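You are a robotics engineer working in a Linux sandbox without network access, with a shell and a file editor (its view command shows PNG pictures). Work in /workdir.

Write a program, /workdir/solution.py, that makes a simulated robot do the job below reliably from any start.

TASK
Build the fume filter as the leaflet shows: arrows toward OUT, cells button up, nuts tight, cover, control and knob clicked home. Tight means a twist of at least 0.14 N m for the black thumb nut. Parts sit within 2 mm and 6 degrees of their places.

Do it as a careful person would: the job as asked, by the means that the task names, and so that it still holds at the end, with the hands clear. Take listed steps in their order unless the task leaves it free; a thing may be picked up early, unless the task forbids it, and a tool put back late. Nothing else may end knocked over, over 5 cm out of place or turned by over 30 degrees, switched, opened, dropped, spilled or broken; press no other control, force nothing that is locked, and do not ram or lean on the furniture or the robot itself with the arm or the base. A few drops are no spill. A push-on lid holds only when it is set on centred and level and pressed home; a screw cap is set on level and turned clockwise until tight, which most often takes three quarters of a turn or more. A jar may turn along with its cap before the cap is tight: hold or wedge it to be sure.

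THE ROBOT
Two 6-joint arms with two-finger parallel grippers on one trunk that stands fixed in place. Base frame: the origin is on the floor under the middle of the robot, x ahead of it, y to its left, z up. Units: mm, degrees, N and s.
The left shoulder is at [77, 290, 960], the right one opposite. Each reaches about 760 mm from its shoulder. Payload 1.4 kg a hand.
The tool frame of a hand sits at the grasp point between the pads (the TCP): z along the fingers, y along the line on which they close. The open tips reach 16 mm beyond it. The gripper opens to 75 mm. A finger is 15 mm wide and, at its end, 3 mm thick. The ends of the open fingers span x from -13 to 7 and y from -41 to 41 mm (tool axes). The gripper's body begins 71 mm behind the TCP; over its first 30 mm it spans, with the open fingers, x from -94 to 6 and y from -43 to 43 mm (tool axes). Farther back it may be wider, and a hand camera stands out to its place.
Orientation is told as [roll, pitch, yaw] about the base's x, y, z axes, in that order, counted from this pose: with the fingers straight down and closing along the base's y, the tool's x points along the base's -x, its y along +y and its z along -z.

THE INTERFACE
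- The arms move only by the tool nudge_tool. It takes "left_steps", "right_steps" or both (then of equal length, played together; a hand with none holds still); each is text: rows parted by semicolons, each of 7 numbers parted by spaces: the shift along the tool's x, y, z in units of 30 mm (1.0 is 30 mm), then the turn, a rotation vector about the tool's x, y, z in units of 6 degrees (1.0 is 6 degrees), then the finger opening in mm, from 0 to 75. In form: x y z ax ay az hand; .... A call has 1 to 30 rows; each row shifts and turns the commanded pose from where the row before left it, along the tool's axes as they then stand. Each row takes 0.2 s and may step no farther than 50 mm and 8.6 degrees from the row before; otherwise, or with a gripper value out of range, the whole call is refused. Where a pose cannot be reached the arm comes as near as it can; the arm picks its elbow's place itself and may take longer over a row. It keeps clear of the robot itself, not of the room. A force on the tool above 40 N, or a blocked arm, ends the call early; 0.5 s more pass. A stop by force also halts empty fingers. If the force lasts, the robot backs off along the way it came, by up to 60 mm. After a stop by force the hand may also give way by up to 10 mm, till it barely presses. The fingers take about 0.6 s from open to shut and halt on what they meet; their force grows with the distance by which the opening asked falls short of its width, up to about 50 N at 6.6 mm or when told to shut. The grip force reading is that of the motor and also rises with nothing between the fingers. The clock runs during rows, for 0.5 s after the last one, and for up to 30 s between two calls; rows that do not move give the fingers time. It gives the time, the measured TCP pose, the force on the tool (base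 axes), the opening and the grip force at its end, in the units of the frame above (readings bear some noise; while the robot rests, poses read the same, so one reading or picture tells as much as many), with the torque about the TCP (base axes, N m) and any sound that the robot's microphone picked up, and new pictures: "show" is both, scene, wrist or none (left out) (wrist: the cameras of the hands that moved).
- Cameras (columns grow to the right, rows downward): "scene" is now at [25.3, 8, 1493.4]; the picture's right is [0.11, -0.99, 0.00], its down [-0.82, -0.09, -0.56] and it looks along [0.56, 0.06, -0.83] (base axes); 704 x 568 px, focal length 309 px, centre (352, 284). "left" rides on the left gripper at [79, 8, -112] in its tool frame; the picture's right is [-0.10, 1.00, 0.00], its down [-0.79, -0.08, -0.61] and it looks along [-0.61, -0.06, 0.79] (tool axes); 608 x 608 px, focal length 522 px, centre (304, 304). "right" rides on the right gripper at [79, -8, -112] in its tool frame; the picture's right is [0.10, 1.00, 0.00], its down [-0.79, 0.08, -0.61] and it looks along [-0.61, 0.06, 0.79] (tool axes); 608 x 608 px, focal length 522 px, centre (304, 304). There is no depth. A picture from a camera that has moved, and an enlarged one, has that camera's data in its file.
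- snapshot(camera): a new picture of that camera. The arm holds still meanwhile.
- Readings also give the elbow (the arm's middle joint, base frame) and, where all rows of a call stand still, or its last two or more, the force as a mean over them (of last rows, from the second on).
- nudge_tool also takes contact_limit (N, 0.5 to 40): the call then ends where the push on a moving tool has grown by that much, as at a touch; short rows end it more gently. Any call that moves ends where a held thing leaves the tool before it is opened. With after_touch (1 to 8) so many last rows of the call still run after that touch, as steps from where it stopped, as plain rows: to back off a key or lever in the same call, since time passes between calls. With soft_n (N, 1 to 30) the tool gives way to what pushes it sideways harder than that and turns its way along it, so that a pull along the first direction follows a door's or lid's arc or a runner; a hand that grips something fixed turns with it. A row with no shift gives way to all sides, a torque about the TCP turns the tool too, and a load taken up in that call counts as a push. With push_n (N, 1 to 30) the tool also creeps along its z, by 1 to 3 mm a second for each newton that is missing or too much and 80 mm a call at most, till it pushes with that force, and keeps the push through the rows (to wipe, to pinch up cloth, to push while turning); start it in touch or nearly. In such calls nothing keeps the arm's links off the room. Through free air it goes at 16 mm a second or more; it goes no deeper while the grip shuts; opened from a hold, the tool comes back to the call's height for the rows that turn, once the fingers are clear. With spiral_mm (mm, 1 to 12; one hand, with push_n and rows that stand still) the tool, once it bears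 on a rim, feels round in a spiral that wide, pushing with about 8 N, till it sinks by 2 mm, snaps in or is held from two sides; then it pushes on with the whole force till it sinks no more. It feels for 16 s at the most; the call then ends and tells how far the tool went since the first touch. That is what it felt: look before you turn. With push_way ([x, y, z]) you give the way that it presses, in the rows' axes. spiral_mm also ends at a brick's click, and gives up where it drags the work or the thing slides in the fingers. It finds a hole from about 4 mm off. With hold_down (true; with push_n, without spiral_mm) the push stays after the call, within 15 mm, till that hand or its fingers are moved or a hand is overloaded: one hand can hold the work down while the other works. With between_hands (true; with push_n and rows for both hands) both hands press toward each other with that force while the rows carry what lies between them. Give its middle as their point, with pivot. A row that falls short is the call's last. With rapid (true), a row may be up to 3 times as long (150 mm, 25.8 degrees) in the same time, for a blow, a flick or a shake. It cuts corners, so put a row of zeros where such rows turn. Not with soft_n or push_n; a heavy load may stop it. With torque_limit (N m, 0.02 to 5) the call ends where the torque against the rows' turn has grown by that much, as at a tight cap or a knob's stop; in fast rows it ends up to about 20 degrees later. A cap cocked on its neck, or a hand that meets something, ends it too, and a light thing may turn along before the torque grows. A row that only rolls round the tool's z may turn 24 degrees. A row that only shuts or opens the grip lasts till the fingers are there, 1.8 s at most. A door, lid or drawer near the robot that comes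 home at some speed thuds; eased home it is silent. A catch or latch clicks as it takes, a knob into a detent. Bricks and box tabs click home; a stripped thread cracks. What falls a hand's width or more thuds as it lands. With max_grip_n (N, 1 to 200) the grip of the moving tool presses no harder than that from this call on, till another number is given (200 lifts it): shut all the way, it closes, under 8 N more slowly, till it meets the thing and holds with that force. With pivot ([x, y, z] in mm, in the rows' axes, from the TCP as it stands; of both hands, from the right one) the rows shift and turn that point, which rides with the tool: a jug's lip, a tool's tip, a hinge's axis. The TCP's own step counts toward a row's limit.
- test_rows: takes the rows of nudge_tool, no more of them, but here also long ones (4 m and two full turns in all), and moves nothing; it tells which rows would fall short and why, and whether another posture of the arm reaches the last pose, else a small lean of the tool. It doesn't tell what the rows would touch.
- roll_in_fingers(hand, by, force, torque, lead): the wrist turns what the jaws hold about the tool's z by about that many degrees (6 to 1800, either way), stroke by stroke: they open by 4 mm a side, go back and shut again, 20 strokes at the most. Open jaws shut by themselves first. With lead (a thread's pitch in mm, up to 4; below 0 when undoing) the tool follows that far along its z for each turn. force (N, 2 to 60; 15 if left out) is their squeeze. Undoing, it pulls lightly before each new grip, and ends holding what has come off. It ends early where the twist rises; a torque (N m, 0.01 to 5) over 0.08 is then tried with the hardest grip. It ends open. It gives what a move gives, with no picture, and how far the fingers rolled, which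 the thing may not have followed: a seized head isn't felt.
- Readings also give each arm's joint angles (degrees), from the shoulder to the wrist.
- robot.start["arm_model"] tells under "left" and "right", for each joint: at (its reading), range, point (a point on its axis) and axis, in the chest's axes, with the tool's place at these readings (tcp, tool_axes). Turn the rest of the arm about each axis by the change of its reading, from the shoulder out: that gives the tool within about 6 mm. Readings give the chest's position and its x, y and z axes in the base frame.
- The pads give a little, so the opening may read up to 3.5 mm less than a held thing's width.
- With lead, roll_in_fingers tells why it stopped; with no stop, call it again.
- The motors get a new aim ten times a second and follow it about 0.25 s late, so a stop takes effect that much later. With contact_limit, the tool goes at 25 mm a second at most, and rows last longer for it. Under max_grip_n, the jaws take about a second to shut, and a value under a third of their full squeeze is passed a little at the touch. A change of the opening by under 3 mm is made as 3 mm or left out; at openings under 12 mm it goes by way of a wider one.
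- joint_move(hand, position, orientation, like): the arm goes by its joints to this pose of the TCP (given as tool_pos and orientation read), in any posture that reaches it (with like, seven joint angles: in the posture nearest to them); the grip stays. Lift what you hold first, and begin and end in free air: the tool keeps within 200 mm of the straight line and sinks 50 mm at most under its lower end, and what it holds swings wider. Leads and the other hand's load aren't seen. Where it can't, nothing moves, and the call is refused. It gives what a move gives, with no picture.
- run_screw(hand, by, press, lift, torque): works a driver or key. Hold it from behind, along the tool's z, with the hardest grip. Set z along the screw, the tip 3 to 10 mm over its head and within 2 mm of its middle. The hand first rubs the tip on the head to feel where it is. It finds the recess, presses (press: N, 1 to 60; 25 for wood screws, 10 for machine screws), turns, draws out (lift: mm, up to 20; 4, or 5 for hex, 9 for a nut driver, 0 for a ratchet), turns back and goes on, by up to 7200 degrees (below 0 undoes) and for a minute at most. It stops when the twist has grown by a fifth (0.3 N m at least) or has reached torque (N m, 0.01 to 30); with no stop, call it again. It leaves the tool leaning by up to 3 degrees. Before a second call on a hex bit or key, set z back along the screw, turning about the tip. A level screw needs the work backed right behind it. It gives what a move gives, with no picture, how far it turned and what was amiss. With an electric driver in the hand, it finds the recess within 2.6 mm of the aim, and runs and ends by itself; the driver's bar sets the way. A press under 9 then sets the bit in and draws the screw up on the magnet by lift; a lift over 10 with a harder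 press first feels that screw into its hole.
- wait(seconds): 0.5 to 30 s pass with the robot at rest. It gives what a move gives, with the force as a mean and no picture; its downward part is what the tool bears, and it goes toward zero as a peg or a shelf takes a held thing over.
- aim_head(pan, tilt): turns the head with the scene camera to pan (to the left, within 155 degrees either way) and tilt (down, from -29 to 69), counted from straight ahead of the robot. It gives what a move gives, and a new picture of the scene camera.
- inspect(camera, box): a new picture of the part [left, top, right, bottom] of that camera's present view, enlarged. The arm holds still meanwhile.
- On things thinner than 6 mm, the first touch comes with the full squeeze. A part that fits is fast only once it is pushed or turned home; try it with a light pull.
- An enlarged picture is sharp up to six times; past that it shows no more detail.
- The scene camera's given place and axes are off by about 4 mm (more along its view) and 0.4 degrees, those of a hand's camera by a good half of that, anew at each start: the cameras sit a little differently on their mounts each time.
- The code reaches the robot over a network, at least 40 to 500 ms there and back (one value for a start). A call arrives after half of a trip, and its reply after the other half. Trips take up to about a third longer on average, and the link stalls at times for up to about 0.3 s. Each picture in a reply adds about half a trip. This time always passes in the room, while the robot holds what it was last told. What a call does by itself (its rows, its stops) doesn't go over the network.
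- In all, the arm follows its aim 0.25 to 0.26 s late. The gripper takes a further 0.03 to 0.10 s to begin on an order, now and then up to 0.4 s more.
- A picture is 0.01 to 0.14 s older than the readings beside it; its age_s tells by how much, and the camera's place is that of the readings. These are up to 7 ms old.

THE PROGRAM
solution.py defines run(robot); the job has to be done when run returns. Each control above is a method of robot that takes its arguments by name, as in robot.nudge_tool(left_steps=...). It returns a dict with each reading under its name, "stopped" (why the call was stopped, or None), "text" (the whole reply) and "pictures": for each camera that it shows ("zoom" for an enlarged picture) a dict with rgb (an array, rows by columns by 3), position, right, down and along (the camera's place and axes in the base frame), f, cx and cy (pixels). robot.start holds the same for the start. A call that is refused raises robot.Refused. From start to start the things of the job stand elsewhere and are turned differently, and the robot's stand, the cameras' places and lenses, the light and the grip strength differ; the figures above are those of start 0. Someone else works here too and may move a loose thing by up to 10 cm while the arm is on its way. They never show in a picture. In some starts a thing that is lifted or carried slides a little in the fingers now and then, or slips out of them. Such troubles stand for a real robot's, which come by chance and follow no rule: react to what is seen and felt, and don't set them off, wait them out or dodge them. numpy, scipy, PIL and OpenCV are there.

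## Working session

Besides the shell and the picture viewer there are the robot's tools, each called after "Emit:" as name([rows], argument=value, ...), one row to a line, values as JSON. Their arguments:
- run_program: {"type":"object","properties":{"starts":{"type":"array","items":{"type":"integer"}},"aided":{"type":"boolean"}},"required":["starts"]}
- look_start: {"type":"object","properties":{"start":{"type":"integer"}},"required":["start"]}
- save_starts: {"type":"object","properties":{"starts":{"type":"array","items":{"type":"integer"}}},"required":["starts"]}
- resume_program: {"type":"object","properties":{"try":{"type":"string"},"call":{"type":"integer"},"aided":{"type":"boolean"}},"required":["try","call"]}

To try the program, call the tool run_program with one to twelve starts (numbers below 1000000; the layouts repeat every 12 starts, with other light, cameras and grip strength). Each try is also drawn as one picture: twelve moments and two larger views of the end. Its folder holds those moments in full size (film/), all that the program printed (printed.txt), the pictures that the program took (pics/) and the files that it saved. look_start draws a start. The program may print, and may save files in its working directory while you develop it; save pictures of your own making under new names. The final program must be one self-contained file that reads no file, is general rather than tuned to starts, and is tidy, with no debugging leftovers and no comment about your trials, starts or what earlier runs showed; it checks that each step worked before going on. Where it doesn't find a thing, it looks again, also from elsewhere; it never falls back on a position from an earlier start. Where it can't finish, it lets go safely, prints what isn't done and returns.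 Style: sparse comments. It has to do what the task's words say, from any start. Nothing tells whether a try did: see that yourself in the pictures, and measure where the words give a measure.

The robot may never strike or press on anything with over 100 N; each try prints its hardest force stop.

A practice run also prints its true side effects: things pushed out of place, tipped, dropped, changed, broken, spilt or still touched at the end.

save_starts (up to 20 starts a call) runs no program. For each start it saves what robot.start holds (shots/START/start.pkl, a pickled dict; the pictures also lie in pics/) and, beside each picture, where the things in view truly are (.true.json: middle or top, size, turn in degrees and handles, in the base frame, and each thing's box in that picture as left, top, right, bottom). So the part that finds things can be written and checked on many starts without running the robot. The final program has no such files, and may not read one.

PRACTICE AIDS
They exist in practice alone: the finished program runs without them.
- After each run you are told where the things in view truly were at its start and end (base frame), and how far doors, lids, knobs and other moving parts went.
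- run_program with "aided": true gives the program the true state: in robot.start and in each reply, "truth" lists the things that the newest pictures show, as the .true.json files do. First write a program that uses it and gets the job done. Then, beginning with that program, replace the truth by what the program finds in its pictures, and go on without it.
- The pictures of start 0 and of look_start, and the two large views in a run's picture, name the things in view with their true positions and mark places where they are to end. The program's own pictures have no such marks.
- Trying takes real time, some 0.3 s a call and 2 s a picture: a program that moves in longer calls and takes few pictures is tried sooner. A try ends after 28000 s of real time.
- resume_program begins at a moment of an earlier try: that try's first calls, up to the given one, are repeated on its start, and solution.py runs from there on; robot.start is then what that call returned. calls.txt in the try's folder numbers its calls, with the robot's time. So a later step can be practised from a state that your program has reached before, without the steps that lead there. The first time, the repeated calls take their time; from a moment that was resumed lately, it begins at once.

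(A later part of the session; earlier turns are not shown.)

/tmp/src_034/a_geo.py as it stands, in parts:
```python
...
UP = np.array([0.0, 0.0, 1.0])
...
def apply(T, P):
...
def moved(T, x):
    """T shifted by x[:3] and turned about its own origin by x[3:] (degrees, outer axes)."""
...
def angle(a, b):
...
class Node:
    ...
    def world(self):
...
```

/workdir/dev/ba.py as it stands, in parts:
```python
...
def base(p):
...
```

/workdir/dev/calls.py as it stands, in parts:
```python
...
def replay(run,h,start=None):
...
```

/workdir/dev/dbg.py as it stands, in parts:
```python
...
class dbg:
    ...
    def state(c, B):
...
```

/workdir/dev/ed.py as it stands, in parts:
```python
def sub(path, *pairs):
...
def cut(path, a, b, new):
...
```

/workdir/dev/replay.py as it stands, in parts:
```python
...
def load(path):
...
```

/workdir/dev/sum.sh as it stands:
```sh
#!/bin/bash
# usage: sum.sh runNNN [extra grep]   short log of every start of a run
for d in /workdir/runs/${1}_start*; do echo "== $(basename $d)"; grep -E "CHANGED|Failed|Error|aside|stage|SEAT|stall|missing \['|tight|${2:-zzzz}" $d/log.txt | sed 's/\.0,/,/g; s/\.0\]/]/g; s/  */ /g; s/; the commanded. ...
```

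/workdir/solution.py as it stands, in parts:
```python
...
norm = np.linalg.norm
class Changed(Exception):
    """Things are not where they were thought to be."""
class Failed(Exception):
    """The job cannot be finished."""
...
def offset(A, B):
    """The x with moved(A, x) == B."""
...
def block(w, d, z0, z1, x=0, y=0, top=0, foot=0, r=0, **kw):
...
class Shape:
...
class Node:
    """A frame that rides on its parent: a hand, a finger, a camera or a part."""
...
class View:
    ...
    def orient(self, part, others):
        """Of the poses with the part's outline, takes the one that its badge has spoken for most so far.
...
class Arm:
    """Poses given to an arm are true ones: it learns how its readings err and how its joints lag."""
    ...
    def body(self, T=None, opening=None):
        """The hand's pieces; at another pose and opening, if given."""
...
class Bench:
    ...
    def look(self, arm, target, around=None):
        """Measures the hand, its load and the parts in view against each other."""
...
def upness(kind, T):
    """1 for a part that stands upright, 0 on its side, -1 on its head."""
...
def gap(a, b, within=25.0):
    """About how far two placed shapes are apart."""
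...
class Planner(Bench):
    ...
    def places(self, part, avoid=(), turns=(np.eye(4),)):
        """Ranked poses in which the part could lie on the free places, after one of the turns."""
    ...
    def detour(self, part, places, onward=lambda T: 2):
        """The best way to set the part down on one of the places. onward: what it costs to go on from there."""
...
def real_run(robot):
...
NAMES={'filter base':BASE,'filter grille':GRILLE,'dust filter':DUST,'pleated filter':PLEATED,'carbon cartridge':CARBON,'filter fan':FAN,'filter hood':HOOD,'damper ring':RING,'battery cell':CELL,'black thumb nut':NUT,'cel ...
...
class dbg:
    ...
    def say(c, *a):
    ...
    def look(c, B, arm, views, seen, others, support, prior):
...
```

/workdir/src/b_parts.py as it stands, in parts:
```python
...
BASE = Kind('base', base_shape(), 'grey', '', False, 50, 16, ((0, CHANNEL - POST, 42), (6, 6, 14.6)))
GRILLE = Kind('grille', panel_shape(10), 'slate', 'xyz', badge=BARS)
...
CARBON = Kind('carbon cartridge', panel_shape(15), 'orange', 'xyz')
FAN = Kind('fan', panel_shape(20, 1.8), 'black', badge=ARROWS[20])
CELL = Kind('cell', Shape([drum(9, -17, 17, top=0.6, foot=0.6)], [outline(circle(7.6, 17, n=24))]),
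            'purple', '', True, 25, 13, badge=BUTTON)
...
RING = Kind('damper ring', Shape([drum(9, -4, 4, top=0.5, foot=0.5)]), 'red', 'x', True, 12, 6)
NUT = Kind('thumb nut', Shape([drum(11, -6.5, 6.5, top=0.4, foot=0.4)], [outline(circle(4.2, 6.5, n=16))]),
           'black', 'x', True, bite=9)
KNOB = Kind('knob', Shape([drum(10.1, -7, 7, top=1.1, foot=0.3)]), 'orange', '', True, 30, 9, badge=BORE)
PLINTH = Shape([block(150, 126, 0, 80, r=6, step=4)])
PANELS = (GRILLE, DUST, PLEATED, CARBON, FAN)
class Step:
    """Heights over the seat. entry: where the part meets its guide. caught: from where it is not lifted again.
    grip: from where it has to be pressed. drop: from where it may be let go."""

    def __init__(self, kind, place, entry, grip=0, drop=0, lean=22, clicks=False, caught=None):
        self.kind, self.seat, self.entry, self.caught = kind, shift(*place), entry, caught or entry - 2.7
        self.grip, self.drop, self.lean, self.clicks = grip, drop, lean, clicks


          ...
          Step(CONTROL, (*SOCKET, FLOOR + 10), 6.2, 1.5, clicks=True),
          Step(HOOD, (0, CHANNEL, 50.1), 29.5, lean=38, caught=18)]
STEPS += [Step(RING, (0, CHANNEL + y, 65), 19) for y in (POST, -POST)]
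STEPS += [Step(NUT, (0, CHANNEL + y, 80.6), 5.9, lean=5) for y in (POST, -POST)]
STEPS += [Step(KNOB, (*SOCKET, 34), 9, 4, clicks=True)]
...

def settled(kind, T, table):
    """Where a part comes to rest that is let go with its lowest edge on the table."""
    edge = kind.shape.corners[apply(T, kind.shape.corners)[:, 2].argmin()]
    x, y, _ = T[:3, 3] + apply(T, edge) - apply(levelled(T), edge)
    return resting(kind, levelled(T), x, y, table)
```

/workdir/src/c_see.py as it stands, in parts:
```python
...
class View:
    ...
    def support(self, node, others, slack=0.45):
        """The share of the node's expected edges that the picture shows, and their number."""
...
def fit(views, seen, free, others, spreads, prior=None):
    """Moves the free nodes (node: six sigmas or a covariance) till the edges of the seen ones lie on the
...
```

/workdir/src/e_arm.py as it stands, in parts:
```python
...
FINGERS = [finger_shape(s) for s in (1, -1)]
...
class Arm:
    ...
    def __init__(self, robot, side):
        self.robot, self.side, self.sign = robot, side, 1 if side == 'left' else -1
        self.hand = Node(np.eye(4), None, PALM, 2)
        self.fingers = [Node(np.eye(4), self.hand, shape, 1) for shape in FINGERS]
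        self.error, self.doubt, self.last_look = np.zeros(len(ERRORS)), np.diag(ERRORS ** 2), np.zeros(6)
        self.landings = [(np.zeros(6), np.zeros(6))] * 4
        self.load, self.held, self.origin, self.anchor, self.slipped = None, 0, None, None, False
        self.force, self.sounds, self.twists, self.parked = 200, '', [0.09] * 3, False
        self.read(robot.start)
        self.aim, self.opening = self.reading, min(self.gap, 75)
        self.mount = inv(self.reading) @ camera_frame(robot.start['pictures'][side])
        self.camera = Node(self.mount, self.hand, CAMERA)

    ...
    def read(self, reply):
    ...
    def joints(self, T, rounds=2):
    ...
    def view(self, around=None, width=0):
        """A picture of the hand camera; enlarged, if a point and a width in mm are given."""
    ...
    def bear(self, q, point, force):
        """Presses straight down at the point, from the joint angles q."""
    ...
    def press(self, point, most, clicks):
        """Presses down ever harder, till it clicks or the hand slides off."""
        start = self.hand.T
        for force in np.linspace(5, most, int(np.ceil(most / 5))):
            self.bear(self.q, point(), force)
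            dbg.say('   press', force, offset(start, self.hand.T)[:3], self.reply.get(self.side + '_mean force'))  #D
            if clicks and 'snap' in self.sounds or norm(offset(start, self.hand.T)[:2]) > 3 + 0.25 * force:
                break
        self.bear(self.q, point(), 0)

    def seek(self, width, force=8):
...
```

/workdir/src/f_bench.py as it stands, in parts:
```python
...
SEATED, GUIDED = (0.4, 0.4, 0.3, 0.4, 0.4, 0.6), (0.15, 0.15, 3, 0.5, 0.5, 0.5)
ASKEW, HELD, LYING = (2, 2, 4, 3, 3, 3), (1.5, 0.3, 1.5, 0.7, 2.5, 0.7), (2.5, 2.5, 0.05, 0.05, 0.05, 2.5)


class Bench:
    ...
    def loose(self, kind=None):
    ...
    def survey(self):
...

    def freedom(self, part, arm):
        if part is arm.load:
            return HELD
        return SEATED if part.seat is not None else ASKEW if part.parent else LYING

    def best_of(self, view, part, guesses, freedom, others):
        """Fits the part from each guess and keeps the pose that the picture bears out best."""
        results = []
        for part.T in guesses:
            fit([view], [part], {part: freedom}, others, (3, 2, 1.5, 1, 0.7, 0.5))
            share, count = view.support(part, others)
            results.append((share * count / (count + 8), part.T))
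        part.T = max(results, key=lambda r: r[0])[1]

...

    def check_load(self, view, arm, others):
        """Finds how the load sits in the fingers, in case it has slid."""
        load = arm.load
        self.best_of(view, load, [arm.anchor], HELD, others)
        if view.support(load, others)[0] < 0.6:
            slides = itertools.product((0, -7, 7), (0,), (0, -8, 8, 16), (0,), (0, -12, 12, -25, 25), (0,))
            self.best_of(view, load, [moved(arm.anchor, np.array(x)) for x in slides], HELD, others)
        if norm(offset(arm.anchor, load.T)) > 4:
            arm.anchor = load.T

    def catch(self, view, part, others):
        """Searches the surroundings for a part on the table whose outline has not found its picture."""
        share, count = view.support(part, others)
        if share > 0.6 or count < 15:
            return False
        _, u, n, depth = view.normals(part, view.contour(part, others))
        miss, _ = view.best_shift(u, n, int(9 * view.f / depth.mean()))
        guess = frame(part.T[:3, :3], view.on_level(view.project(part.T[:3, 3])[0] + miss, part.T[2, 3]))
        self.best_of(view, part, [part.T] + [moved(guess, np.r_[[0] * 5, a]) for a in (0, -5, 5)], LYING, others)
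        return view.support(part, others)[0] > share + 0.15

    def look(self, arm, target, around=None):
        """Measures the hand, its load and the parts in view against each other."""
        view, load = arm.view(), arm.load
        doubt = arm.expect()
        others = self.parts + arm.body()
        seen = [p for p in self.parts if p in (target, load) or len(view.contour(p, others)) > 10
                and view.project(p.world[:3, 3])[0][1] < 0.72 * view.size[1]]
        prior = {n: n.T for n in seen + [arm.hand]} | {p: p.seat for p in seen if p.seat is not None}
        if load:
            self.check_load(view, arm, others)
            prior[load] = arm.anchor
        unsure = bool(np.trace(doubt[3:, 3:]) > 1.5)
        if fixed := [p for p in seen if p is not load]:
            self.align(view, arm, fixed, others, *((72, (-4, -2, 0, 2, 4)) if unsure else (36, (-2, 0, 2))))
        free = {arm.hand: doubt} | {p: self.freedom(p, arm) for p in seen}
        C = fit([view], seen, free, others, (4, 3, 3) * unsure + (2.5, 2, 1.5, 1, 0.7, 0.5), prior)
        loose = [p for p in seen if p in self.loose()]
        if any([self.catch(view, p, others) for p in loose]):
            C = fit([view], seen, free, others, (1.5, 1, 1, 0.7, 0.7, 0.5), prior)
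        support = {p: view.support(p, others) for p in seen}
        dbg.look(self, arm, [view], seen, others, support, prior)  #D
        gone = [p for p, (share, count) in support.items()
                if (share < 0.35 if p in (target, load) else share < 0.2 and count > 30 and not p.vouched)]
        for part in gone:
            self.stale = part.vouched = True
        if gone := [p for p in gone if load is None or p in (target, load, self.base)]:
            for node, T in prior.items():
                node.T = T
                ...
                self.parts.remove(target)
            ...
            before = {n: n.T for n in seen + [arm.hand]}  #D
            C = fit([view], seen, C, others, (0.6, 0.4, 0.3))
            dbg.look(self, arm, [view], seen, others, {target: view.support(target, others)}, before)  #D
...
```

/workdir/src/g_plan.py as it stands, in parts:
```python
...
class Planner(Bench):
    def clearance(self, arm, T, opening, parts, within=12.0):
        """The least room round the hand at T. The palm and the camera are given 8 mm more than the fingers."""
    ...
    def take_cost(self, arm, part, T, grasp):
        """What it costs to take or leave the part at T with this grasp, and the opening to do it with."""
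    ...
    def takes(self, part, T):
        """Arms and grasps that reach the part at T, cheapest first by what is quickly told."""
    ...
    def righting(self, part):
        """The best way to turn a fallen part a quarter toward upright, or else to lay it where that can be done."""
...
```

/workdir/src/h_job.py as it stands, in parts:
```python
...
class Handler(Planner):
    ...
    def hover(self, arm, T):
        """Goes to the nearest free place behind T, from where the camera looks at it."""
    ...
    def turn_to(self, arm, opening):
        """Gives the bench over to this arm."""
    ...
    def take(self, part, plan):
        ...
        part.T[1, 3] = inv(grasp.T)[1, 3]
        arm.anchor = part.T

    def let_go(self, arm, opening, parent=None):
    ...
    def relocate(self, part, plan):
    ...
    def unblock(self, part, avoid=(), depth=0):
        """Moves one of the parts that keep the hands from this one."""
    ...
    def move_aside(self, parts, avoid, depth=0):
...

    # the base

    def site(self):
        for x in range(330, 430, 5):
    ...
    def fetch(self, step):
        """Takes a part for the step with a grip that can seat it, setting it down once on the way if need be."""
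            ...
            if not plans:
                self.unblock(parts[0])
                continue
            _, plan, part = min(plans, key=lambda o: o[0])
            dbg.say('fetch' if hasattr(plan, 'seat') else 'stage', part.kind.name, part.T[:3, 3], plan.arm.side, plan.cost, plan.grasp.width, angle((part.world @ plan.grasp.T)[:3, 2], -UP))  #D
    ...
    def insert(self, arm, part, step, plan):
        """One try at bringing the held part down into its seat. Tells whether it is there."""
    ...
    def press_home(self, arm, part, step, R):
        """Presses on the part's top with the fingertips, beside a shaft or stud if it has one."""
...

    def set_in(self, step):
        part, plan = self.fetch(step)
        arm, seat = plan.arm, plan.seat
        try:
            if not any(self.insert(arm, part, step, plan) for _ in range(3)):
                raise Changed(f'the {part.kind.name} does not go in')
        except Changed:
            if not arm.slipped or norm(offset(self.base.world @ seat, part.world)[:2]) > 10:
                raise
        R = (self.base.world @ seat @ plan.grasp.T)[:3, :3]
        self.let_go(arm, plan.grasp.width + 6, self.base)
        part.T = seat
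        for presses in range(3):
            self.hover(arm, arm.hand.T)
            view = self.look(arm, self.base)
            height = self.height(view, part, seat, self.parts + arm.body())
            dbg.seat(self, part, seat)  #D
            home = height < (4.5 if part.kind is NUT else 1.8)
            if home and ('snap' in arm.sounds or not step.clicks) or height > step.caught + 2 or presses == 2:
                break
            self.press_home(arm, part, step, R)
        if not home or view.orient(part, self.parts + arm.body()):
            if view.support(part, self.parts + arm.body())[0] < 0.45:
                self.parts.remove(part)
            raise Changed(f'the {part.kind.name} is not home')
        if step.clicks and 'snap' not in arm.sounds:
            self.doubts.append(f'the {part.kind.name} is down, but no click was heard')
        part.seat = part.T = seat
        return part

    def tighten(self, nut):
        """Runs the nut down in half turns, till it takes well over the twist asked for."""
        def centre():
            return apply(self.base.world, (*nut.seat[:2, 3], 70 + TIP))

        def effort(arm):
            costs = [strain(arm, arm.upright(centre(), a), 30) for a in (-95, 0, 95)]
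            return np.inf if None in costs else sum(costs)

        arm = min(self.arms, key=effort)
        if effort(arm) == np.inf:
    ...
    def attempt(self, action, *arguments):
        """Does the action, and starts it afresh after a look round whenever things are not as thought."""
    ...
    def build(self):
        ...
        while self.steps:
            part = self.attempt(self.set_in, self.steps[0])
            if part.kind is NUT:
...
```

View /tmp/m.jpg

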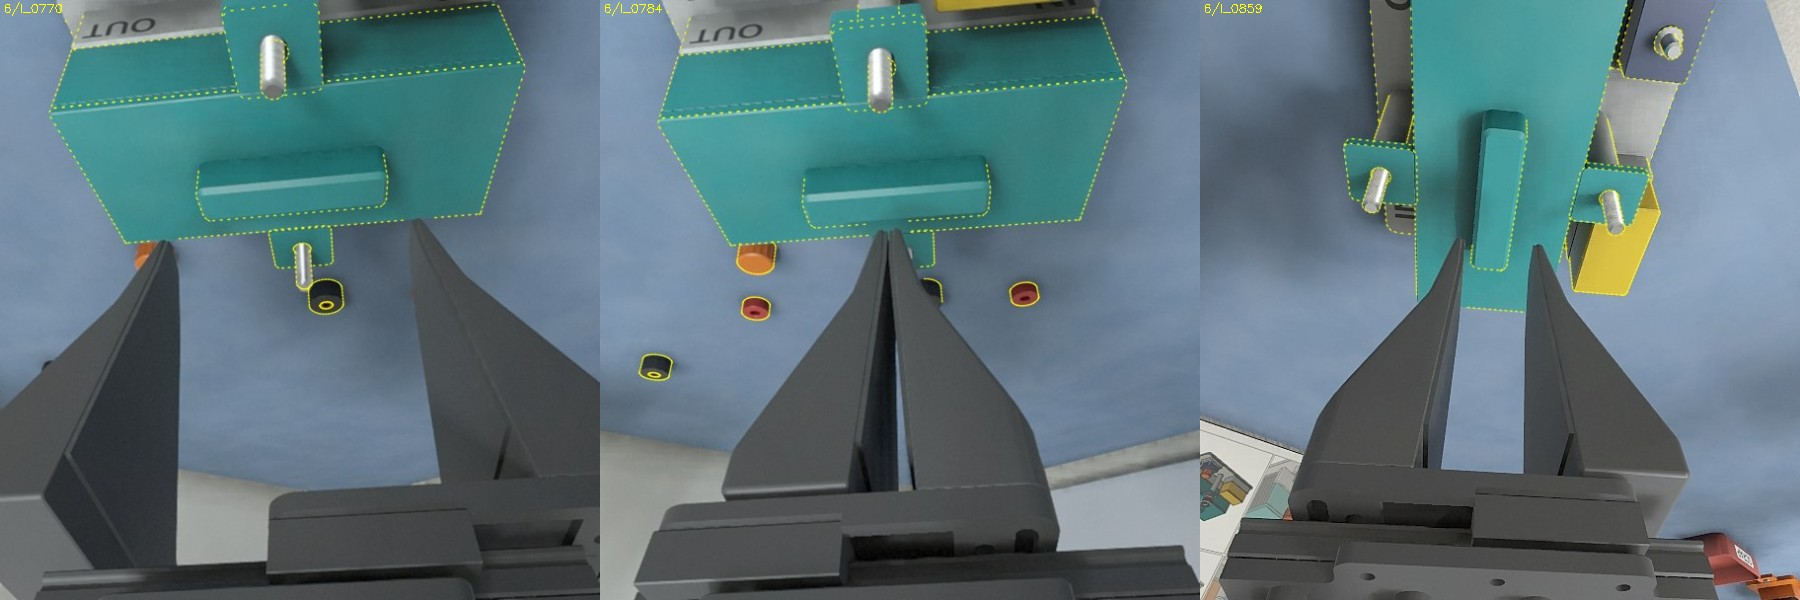

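```bash
cd /workdir; ls runs/036_start4/v_*; cat > /tmp/r4.py <<'E'
exec(open('/workdir/dev/replay.py').read())
import collections
B,a=load(sorted(glob.glob('runs/036_start4/v_*'))[-1]); B.survey()
fan=B.loose(FAN)[0]; print(fan.T.round(2))
pickle.dump(dbg.state(B),open('/tmp/m_0508.pkl','wb'))
tk=B.takes(fan,fan.world); print(len(tk))
for rough,arm,g in tk[:14]:
    hand=fan.world@g.T
    print(arm.side,round(rough,1),g.width,round(angle(hand[:3,2],-UP)),arm.joints(hand).round(),'tips',round(apply(hand, FINGERS[0].corners)[:, 2].min()-B.level,1),'self',round(B.clearance(arm, hand, g.width + 12, [fan]),1),B.take_cost(arm,fan,fan.world,g))
t=time.time(); print(B.righting(fan), time.time()-t)
E
python /tmp/r4.py
```

```text
runs/036_start4/v_0016.pkl
runs/036_start4/v_0288.pkl
runs/036_start4/v_0301.pkl
runs/036_start4/v_0381.pkl
runs/036_start4/v_0504.pkl
 504     0   base? 0 0.71 [ 1.7 -0.4 -0.3  0.1 -0.1 -0.1]
 504     0   refound fan [676.2 210.8 742.2] [-1.  0. -0.] 1.1198193 (array([676.2, 211.2, 742.2]), array([-1.,  0., -0.]), 1.29)
 504     0 survey level 732.22 missing [] real 2
[[ -0.   -0.    1.  676.2]
 [  0.    1.    0.  211.2]
 [ -1.    0.   -0.  742.2]
 [  0.    0.    0.    1. ]]Traceback (most recent call last):
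  File "/tmp/r4.py", line 5, in <module>
    pickle.dump(dbg.state(B),open('/tmp/m_0508.pkl','wb'))
    ~~~~~~~~~~~^^^^^^^^^^^^^^^^^^^^^^^^^^^^^^^^^^^^^^^^^^^
AttributeError: Can't get local object 'load.<locals>.<lambda>'
```

```bash
cd /workdir; sed -i '/pickle.dump/d' /tmp/r4.py; python /tmp/r4.py | tail -17
```

```text
 [  0.    0.    0.    1. ]]
25
left 3.7 50.0 41 [10. 67. 59. 14. 99.  9.] tips 4.0 self 6.0 (np.float64(0.388954147733674), np.float64(68.0))
left 3.8 50.0 45 [ 10.  64.  67.   5. 100.   9.] tips 4.0 self 6.0 (np.float64(0.2068083287236706), np.float64(68.0))
left 4.0 50.0 41 [10. 64. 64. 11. 99. 10.] tips 4.0 self 6.0 (np.float64(0.18750352327644682), np.float64(68.0))
left 4.2 50.0 49 [ 11.  62.  73.  -4. 100.   9.] tips 4.0 self 0.5 None
left 4.3 50.0 45 [ 11.  62.  71.   3. 100.   9.] tips 4.0 self 6.0 (np.float64(0.20943180119711968), np.float64(68.0))
left 4.4 50.0 45 [10. 66. 62.  7. 99.  9.] tips 4.0 self 6.0 (np.float64(0.261883223183482), np.float64(68.0))
left 4.4 50.0 36 [10. 66. 58. 21. 98. 10.] tips 4.0 self 6.0 (np.float64(0.4997738813615593), np.float64(68.0))
left 4.5 50.0 36 [10. 69. 52. 24. 98. 10.] tips 4.0 self 6.0 (np.float64(1.0641196307704217), np.float64(68.0))
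left 4.5 50.0 41 [11. 62. 68.  9. 99. 10.] tips 4.0 self 6.0 (np.float64(0.1596574260830812), np.float64(68.0))
left 4.5 50.0 53 [ 11.  61.  79. -12. 101.   8.] tips 4.0 self -10.0 None
left 4.7 50.0 49 [ 10.  64.  69.  -2. 100.   8.] tips 4.0 self 0.5 None
left 4.7 50.0 49 [ 11.  60.  77.  -6. 101.   9.] tips 4.0 self 0.5 None
left 4.7 50.0 41 [10. 69. 53. 17. 99.  9.] tips 4.0 self 6.0 (np.float64(0.8458803815897988), np.float64(68.0))
left 4.8 50.0 45 [ 11.  60.  75.   1. 100.   9.] tips 4.0 self 6.0 (np.float64(0.21219921093198701), np.float64(68.0))
None 2.970463275909424
```

```bash
cd /workdir; cat > /tmp/r5.py <<'E'
import pickle,numpy as np,glob
C=pickle.load(open('runs/036_start5/calls.pkl','rb'))
for i in range(676,684):
    n,kw,r=C[i]; print(i+1,n,r['time_s'],r['right_tool_pos'],r['right_orientation'],r['right_wrist_force'],r['right_ft_torque'],r['right_opening'],r.get('heard'),r['stopped'] and r['stopped'][:40])
print(C[680][1]); print(C[680][2]['text'][:600])
for d in sorted(glob.glob('runs/03[4-6]_start*')):
    C=pickle.load(open(d+'/calls.pkl','rb'))
    for i,(n,kw,r) in enumerate(C):
        if r.get('stopped') and 'left the tool' in r['stopped']:
            s='left' if 'left_steps' in kw else 'right'
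            j=i-1
            while s+'_tool_pos' not in C[j][2]: j-=1
            print(d,i+1,r['stopped'][:20],len(kw[s+'_steps'].split(';')),np.round(np.subtract(r[s+'_tool_pos'],C[j][2][s+'_tool_pos'])),C[j][2][s+'_opening'],r[s+'_opening'],r[s+'_gripper_force'],r.get('heard'))
E
python /tmp/r5.py
```

```text
677 nudge_tool 1147.6 [363.4, -40.2, 775.3] [1.5, 3.0, 136.6] [0.3, 1.2, 5.6] [0.07, 0.01, -0.03] 29.2 None None
678 nudge_tool 1148.9 [363.4, -40.2, 775.0] [1.5, 3.0, 136.6] [-2.4, 0.6, 6.5] [0.08, 0.03, -0.01] 29.2 None None
679 nudge_tool 1150.5 [362.2, -39.7, 774.5] [1.6, 2.8, 136.7] [-0.6, -1.2, 8.0] [0.13, -0.04, 0.0] 29.2 None None
680 nudge_tool 1152.2 [361.6, -39.4, 774.0] [1.6, 2.7, 136.7] [-0.9, -1.4, 13.0] [0.16, -0.04, 0.0] 29.2 None None
681 nudge_tool 1153.6 [361.9, -40.1, 769.9] [1.5, 2.8, 136.7] [-0.5, 0.2, 3.7] [0.16, -0.03, 0.03] 29.2 None stopped in row 5 (right hand): the force
682 nudge_tool 1156.5 [361.9, -41.3, 866.5] [1.9, 2.9, 136.8] [1.5, 1.0, -2.9] [-0.01, -0.03, -0.02] 29.2 None None
683 joint_move 1157.4 [362.3, -41.5, 866.0] [1.9, 3.0, 136.8] [0.4, 0.2, -0.1] [0.02, -0.02, 0.02] 29.2 None None
684 nudge_tool 1163.5 [474.8, -263.8, 865.4] [2.5, 6.4, 16.4] [-8.4, -0.7, -1.1] [-0.01, -0.07, 0.02] 29.2 None None
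{'right_steps': '-0.04996 0.08967 0.14605 -0.09971 -0.08443 -0.00120 0.00000; -0.04872 0.08991 0.14577 -0.09971 -0.08440 -0.00031 0.00000; -0.04748 0.09015 0.14548 -0.09970 -0.08438 0.00059 0.00000; 0.00000 0.00000 0.00000 0.00000 0.00000 0.00000 0.00000; 0.00000 0.00000 0.00000 0.00000 0.00000 0.00000 0.00000'}
time_s: 1153.6
left_tool_pos: [236.7, 494.1, 964.8]
left_orientation: [0.5, -0.4, 28.7]
left_wrist_force: [-0.4, 0.7, 0.3]
left_mean force: [0.92, 1.02, 0.46]
left_ft_torque: [-0.01, 0.02, -0.06]
left_opening: 23.8
left_gripper_force: 0.0
left_joint angles: [-44.8, 6.6, 0.0, 101.0, 71.9, 90.4, -16.0]
left_elbow: [96.1, 335.1, 1222.0]
right_tool_pos: [361.9, -40.1, 769.9]
right_orientation: [1.5, 2.8, 136.7]
right_wrist_force: [-0.5, 0.2, 3.7]
right_mean force: [-6.07, 3.02, 38.47]
right_ft_torque: [0.16, -0.03, 0.03]
right_opening: 29.2
right_gripper_force: 25.8
right_joint angles: [48.3, 42.4
runs/036_start2 535 stopped in row 7 (ri 12 [-0.  0. 68.] 19.4 0.0 20.5 None
runs/036_start4 277 stopped in row 11 (l 12 [  1.  -1. 101.] 23.5 11.5 0.1 None
runs/036_start4 370 stopped in row 8 (le 12 [ 1. -1. 76.] 23.5 7.9 0.0 None
runs/036_start4 496 stopped in row 8 (le 12 [ 1. -2. 70.] 19.2 0.0 27.5 None
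```

```bash
cd /workdir; cp -r src /tmp/src_036; cat > /tmp/e1.py <<'E'
exec(open('/workdir/dev/ed.py').read())
B='src/f_bench.py'
sub(B,"""ASKEW, HELD, LYING = (2, 2, 4, 3, 3, 3), (1.5, 0.3, 1.5, 0.7, 2.5, 0.7), (2.5, 2.5, 0.05, 0.05, 0.05, 2.5)
""","""ASKEW, LYING = (2, 2, 4, 3, 3, 3), (2.5, 2.5, 0.05, 0.05, 0.05, 2.5)
HELD, SLID = (0.6, 0.3, 0.6, 0.7, 0.8, 0.7), (1.5, 0.3, 1.5, 0.7, 2.5, 0.7)
""")
cut(B,"    def freedom(self, part, arm):","    def best_of(","""    def freedom(self, part):
        return SEATED if part.seat is not None else ASKEW if part.parent else LYING

""")
cut(B,"    def check_load(","    def catch(",'''    def check_load(self, view, load, others):
        """Finds how the load sits in the fingers. It is taken to have slid only where that fits clearly better."""
        start = load.T
        fit([view], [load], {load: HELD}, others, (1, 0.7, 0.5))
        steady, share = load.T, view.support(load, others)[0]
        self.best_of(view, load, [start], SLID, others)
        if max(share, view.support(load, others)[0]) < 0.6:
            slides = itertools.product((0, -7, 7), (0,), (0, -8, 8, 16), (0,), (0, -12, 12, -25, 25), (0,))
            self.best_of(view, load, [moved(start, np.array(x)) for x in slides], SLID, others)
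        if view.support(load, others)[0] < share + 0.08:
            load.T = steady

''')
sub(B,"""            self.check_load(view, arm, others)
            prior[load] = arm.anchor
""","""            self.check_load(view, load, others)
""","""        free = {arm.hand: doubt} | {p: self.freedom(p, arm) for p in seen}
        C = fit([view], seen, free, others, (4,""","""        free = {arm.hand: doubt} | {p: self.freedom(p) for p in fixed}
        C = fit([view], fixed, free, others, (4,""",
"            C = fit([view], seen, free, others, (1.5, 1, 1,","            C = fit([view], fixed, free, others, (1.5, 1, 1,",
"if load is None or p in (target, load, self.base)]:","if target in loose or p in (target, load, self.base)]:",
"            C = fit([view], seen, C, others, (0.6, 0.4, 0.3))","            C = fit([view], seen, C | ({load: HELD} if load else {}), others, (0.6, 0.4, 0.3))")
A='src/e_arm.py'
sub(A,"self.load, self.held, self.origin, self.anchor, self.slipped = None, 0, None, None, False","self.load, self.held, self.origin, self.slipped = None, 0, None, False",
"""            self.bear(self.q, point(), force)
""","""            try:
                self.bear(self.q, point(), force)
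            except Changed:  # a part that gives way all at once can set off the force stop
                if self.slipped:
                    raise
""")
J='src/h_job.py'
sub(J,"        arm.anchor = part.T\n","")
E
python /tmp/e1.py; cat dev/ed.py
```

```text
def sub(path, *pairs):
    path='/workdir/'+path; s=open(path).read()
    for a,b in zip(pairs[::2],pairs[1::2]):
        assert s.count(a)==1,(path,a,s.count(a)); s=s.replace(a,b)
    open(path,'w').write(s)
def cut(path, a, b, new):
    path='/workdir/'+path; s=open(path).read(); assert s.count(a)==1,(a,s.count(a)); i=s.index(a); j=s.index(b,i+1) if b else len(s)
    open(path,'w').write(s[:i]+new+s[j:])
```

```bash
cd /workdir; cat > /tmp/e2.py <<'E'
exec(open('/workdir/dev/ed.py').read())
J='src/h_job.py'
cut(J,"    def set_in(self, step):","    def tighten(",'''    def set_in(self, step):
        """Brings a part into its guide and lets go of it."""
        part, plan = self.fetch(step)
        arm = plan.arm
        for _ in range(3):
            try:
                if self.insert(arm, part, step, plan):
                    break
            except Changed:
                miss = offset(self.base.world @ plan.seat, part.world)
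                if norm(miss[:2]) < 10 and arm.slipped or norm(miss[:2]) < 2 and miss[2] < step.caught:
                    break
                raise
        else:
            raise Changed(f'the {part.kind.name} does not go in')
        self.let_go(arm, plan.grasp.width + 6, self.base)
        part.T = plan.seat
        return part, plan

    def secure(self, step, part, plan):
        """Looks at the part in its guide and presses it home if need be. Tells whether it is home."""
        arm, seat = plan.arm, plan.seat
        self.turn_to(arm, arm.opening)
        for presses in range(3):
            hand = self.base.world @ seat @ plan.grasp.T
            self.hover(arm, hand)
            view, others = self.look(arm, self.base), self.parts + arm.body()
            height = self.height(view, part, seat, others)
            dbg.seat(self, part, seat)  #D
            silent = step.clicks and 'snap' not in arm.sounds
            if height < step.slack and not silent or height > step.caught + 2 or presses == 2:
                break
            self.press_home(arm, part, step, hand[:3, :3])
        if height > step.slack or view.orient(part, others):
            if view.support(part, others)[0] < 0.45:
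                self.parts.remove(part)
            self.stale = True
            dbg.say('NOT HOME', part.kind.name)  #D
            return False
        if silent:
            self.doubts.append(f'the {part.kind.name} is down, but no click was heard')
        part.seat = part.T = seat
        return True

    def install(self, step):
        for _ in range(4):
            part, plan = self.attempt(self.set_in, step)
            if self.attempt(self.secure, step, part, plan):
                return part
        raise Failed(f'the {step.kind.name} does not stay in its place')

''')
sub(J,"part = self.attempt(self.set_in, self.steps[0])","part = self.install(self.steps[0])",
"""                self.unblock(parts[0])
                continue
""","""                self.make_way(parts[0])
                continue
""",
"""    # the base

""",'''    def make_way(self, part):
        """For a part with no way to its seat: frees it, clears the base's surroundings, or brings it near."""
        if not (plan := self.detour(part, self.places(part))):
            return self.unblock(part)
        crowd = [p for p in self.loose() if p is not part and gap(p, self.base, 35) < 35]
        dbg.say('make way', part.kind.name, [p.kind.name for p in crowd])  #D
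        if crowd and upness(part.kind, part.world) > 0.7:
            return self.move_aside(crowd, [Node(self.base.T, shape=APRON)])
        self.relocate(part, plan)

    # the base

''')
P='src/b_parts.py'
sub(P,"PLINTH = Shape([block(150, 126, 0, 80, r=6, step=4)])","PLINTH, APRON = Shape([block(150, 126, 0, 80, r=6, step=4)]), Shape([block(210, 186, 0, 80, step=8)])",
"grip: from where it has to be pressed. drop: from where it may be let go.\"\"\"","grip: from where it has to be pressed. drop: from where it may be let go. slack: up to where it looks home.\"\"\"",
"lean=22, clicks=False, caught=None):","lean=22, clicks=False, caught=None, slack=3):",
"self.grip, self.drop, self.lean, self.clicks = grip, drop, lean, clicks","self.grip, self.drop, self.lean, self.clicks, self.slack = grip, drop, lean, clicks, slack",
"lean=38, caught=18)","lean=38, caught=18, slack=4.5)","5.9, lean=5)","5.9, lean=5, slack=4.5)",
"\n\n\n\n\ndef settled","\n\n\ndef settled")
E
python /tmp/e2.py
cat > dev/x3.py <<'E'
def go(robot):
    """Slip harness: opens the fingers in the course of some lifts."""
    rng = np.random.default_rng(int(abs(robot.start['left_tool_pos'][0] * 10)) + SEED)
    real_take, real_rise, count = Handler.take, Arm.rise, {}
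    def take(B, part, plan):
        real_take(B, part, plan)
        n = count.get(part.kind, 0)
        plan.arm.doomed = part.kind is not BASE and n < (2 if part.kind in (GRILLE, CARBON, CELL, RING, NUT) else 1) and rng.random() < 0.6
        count[part.kind] = n + plan.arm.doomed
    def rise(arm, h):
        if getattr(arm, 'doomed', False) and arm.load:
            arm.doomed = False
            up = min(rng.uniform(45, 80), h)
            real_rise(arm, up); dbg.say('DROP', arm.load.kind.name, up, arm.load.world[:3, 3])
            load, arm.load = arm.load, None
            arm.opening = min(arm.gap + 6, 75); real_rise(arm, 15)
            arm.load, arm.slipped = load, True
            raise Changed('dropped on purpose')
        real_rise(arm, h)
    Handler.take, Arm.rise, Handler.tighten = take, rise, lambda B, nut: None
    real_survey = Handler.survey
    def survey(B):
        real_survey(B)
        odd = [(t['name'], t['centre'], t['tilt']) for t in dbg.robot.truth or [] if t.get('tilt', 0) > 3 and t['name'] in NAMES]
        if odd: dbg.say('TILTED', odd)
    Handler.survey = survey
    real_run(robot)
SEED = 0
E
python dev/build.py dev/x3.py && python -c "import ast;ast.parse(open('/workdir/solution.py').read())"; cat dev/build.py; sed -i 's/grep -E "CHANGED|/grep -E "NOT HOME|make way|DROP|TILTED|CHANGED|/' dev/sum.sh
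```

```text
import sys,glob
src=''.join(open(f).read().rstrip('\n')+'\n\n\n' for f in sorted(glob.glob('/workdir/src/*.py')))
if len(sys.argv)>1: src=src.replace('def run(robot)','def real_run(robot)')+open('/workdir/dev/dbg.py').read()+open(sys.argv[1]).read()
else: src=''.join(l for l in src.splitlines(True) if not l.rstrip().endswith('#D')).rstrip('\n')+'\n'
open('/workdir/solution.py','w').write(src)
```

Emit:
run_program(starts=[7,8,9,10], aided=true)

```text
start 7: the program ran to its end; ended at 2684 s after 1703 calls; force stops 0; side effects: none; picture: runs/037_start7/film.png
truly, at the start (base frame, mm): filter base middle [619.0, 21.0, 780.0], turned -99.0 degrees; filter grille middle [438.0, 332.0, 765.0], turned -86.0 degrees; dust filter middle [480.0, 275.0, 765.0], turned -106.0 degrees; pleated filter middle [553.0, 247.0, 765.0], turned -95.0 degrees; carbon cartridge middle [383.0, 289.0, 765.0], turned -55.0 degrees; carbon cartridge middle [616.0, 205.0, 765.0], turned -104.0 degrees; filter fan middle [652.0, 288.0, 765.0], turned -80.0 degrees; filter grille middle [610.0, 157.0, 765.0], turned -65.0 degrees; filter hood middle [668.0, -189.0, 764.0], turned -97.0 degrees; damper ring middle [501.0, -102.0, 744.0], turned -99.0 degrees; battery cell middle [493.0, 40.0, 758.0], turned -66.0 degrees; damper ring middle [416.0, -154.0, 744.0], turned -119.0 degrees; battery cell middle [517.0, 200.0, 758.0], turned -75.0 degrees; black thumb nut middle [624.0, -322.0, 747.0], turned -116.0 degrees; black thumb nut middle [434.0, -310.0, 747.0], turned -122.0 degrees; cell cover middle [469.0, -253.0, 752.0], turned -89.0 degrees
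truly, at the end (base frame, mm): filter base middle [432.0, -43.0, 780.0], turned -133.0 degrees; filter grille middle [481.0, -7.0, 771.0], turned -133.0 degrees; dust filter middle [470.0, -18.0, 771.0], turned -133.0 degrees; pleated filter middle [455.0, -33.0, 771.0], turned -133.0 degrees; carbon cartridge middle [439.0, -50.0, 771.0], turned -133.0 degrees; carbon cartridge middle [426.0, -63.0, 771.0], turned -133.0 degrees; filter grille middle [398.0, -93.0, 771.0], turned -133.0 degrees; filter hood middle [440.0, -50.0, 790.0], turned -133.0 degrees; damper ring middle [469.0, -79.0, 805.0], turned -100.0 degrees; battery cell middle [418.0, 11.0, 764.0], turned -19.0 degrees; damper ring middle [409.0, -21.0, 805.0], turned -51.0 degrees; battery cell middle [436.0, 29.0, 764.0], turned 42.0 degrees; black thumb nut middle [409.0, -21.0, 821.0], turned -40.0 degrees; black thumb nut middle [470.0, -79.0, 821.0], turned -29.0 degrees; cell cover middle [427.0, 20.0, 773.0], turned -133.0 degrees; speed control middle [368.0, -44.0, 761.0], turned 47.0 degrees
The filter is built.

start 8: the program ran to its end; ended at 1635 s after 1035 calls; force stops 0; side effects: none; picture: runs/037_start8/film.png
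truly, at the start (base frame, mm): filter base middle [502.0, 67.0, 780.0], turned -98.0 degrees; filter grille middle [362.0, 351.0, 765.0], turned -51.0 degrees; dust filter middle [332.0, 238.0, 765.0], turned -62.0 degrees; pleated filter middle [605.0, 395.0, 765.0], turned -79.0 degrees; carbon cartridge middle [505.0, 213.0, 765.0], turned -87.0 degrees; carbon cartridge middle [533.0, 293.0, 765.0], turned -78.0 degrees; filter fan middle [614.0, 251.0, 765.0], turned -101.0 degrees; filter grille middle [572.0, 209.0, 765.0], turned -77.0 degrees; filter hood middle [606.0, -205.0, 764.0], turned -94.0 degrees; damper ring middle [526.0, -82.0, 744.0], turned -90.0 degrees; battery cell middle [317.0, 124.0, 758.0], turned -82.0 degrees; damper ring middle [433.0, -47.0, 744.0], turned -118.0 degrees; battery cell middle [405.0, 212.0, 758.0], turned -67.0 degrees; black thumb nut middle [514.0, -193.0, 747.0], turned -96.0 degrees; black thumb nut middle [473.0, -312.0, 747.0], turned -67.0 degrees; cell cover middle [340.0, -194.0, 752.0], turned -84.0 degrees
truly, at the end (base frame, mm): filter base middle [391.0, -35.0, 780.0], turned -133.0 degrees; filter grille middle [357.0, -84.0, 771.0], turned -133.0 degrees; filter hood middle [398.0, -42.0, 790.0], turned -133.0 degrees; damper ring middle [368.0, -13.0, 805.0], turned -86.0 degrees; damper ring middle [429.0, -70.0, 805.0], turned -96.0 degrees; black thumb nut middle [367.0, -13.0, 821.0], turned -2.0 degrees; black thumb nut middle [429.0, -70.0, 821.0], turned -63.0 degrees; cell cover middle [385.0, 28.0, 773.0], turned -133.0 degrees; speed control middle [327.0, -35.0, 761.0], turned 47.0 degrees; speed knob middle [327.0, -35.0, 774.0], turned -162.0 degrees; scrap tray middle [555.0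, 650.0, 754.0], turned -90.0 degrees
The filter is built.

start 9: the program ran to its end; ended at 2302 s after 1357 calls; force stops 0; side effects: none; picture: runs/037_start9/film.png
truly, at the start (base frame, mm): filter base middle [564.0, -13.0, 780.0], turned -79.0 degrees; filter grille middle [572.0, 229.0, 765.0], turned -93.0 degrees; dust filter middle [529.0, 110.0, 765.0], turned -122.0 degrees; pleated filter middle [559.0, 384.0, 765.0], turned -127.0 degrees; carbon cartridge middle [503.0, 275.0, 765.0], turned -57.0 degrees; carbon cartridge middle [638.0, 205.0, 765.0], turned -102.0 degrees; filter fan middle [595.0, 285.0, 765.0], turned -65.0 degrees; filter grille middle [604.0, 135.0, 765.0], turned -75.0 degrees; filter hood middle [672.0, -253.0, 764.0], turned -104.0 degrees; damper ring middle [457.0, -102.0, 744.0], turned -85.0 degrees; battery cell middle [498.0, 163.0, 758.0], turned -64.0 degrees; damper ring middle [501.0, -153.0, 744.0], turned -73.0 degrees; battery cell middle [377.0, -43.0, 758.0], turned -95.0 degrees; black thumb nut middle [575.0, -185.0, 747.0], turned -97.0 degrees; black thumb nut middle [570.0, -286.0, 747.0], turned -112.0 degrees; cell cover middle [477.0, -301.0, 752.0], turned -74.0 degrees
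truly, at the end (base frame, mm): filter base middle [427.0, -43.0, 780.0], turned -135.0 degrees; filter grille middle [476.0, -9.0, 771.0], turned -135.0 degrees; dust filter middle [466.0, -19.0, 771.0], turned -135.0 degrees; pleated filter middle [450.0, -34.0, 771.0], turned -134.0 degrees; carbon cartridge middle [421.0, -64.0, 771.0], turned 45.0 degrees; carbon cartridge middle [434.0, -51.0, 771.0], turned -135.0 degrees; filter fan middle [406.0, -79.0, 771.0], turned -135.0 degrees; filter grille middle [392.0, -93.0, 771.0], turned -135.0 degrees; filter hood middle [434.0, -51.0, 790.0], turned -135.0 degrees; damper ring middle [464.0, -81.0, 805.0], turned -67.0 degrees; battery cell middle [414.0, 10.0, 764.0], turned -57.0 degrees; damper ring middle [404.0, -21.0, 805.0], turned 67.0 degrees; battery cell middle [432.0, 29.0, 764.0], turned 37.0 degrees; black thumb nut middle [404.0, -21.0, 821.0], turned -127.0 degrees; black thumb nut middle [464.0, -80.0, 821.0], turned -114.0 degrees; cell cover middle [424.0, 20.0, 773.0], turned 45.0 degrees
The filter is built.

start 10: the program ran to its end; ended at 2027 s after 1307 calls; force stops 0; side effects: none; picture: runs/037_start10/film.png
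truly, at the start (base frame, mm): filter base middle [618.0, -9.0, 780.0], turned -94.0 degrees; filter grille middle [447.0, 368.0, 765.0], turned -66.0 degrees; dust filter middle [421.0, 208.0, 765.0], turned -59.0 degrees; pleated filter middle [582.0, 391.0, 765.0], turned -104.0 degrees; carbon cartridge middle [457.0, 292.0, 765.0], turned -95.0 degrees; carbon cartridge middle [595.0, 242.0, 765.0], turned -107.0 degrees; filter fan middle [575.0, 289.0, 765.0], turned -103.0 degrees; filter grille middle [679.0, 137.0, 765.0], turned -92.0 degrees; filter hood middle [642.0, -186.0, 764.0], turned -102.0 degrees; damper ring middle [446.0, -69.0, 744.0], turned -114.0 degrees; battery cell middle [397.0, 54.0, 758.0], turned -71.0 degrees; damper ring middle [470.0, -137.0, 744.0], turned -112.0 degrees; battery cell middle [427.0, 154.0, 758.0], turned -117.0 degrees; black thumb nut middle [422.0, -352.0, 747.0], turned -95.0 degrees; cell cover middle [406.0, -246.0, 752.0], turned -118.0 degrees; speed control middle [401.0, -130.0, 755.0], turned -85.0 degrees
truly, at the end (base frame, mm): filter base middle [425.0, -45.0, 780.0], turned -133.0 degrees; filter grille middle [391.0, -95.0, 771.0], turned -133.0 degrees; filter hood middle [432.0, -51.0, 790.0], turned -133.0 degrees; damper ring middle [462.0, -80.0, 805.0], turned -81.0 degrees; damper ring middle [401.0, -23.0, 805.0], turned -125.0 degrees; black thumb nut middle [401.0, -23.0, 821.0], turned -55.0 degrees; black thumb nut middle [462.0, -80.0, 821.0], turned -125.0 degrees; cell cover middle [419.0, 18.0, 773.0], turned -133.0 degrees; speed control middle [361.0, -45.0, 761.0], turned 47.0 degrees; speed knob middle [361.0, -45.0, 774.0], turned -59.0 degrees; scrap tray middle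 [605.0, 600.0, 754.0], turned -90.0 degrees
The filter is built.
```

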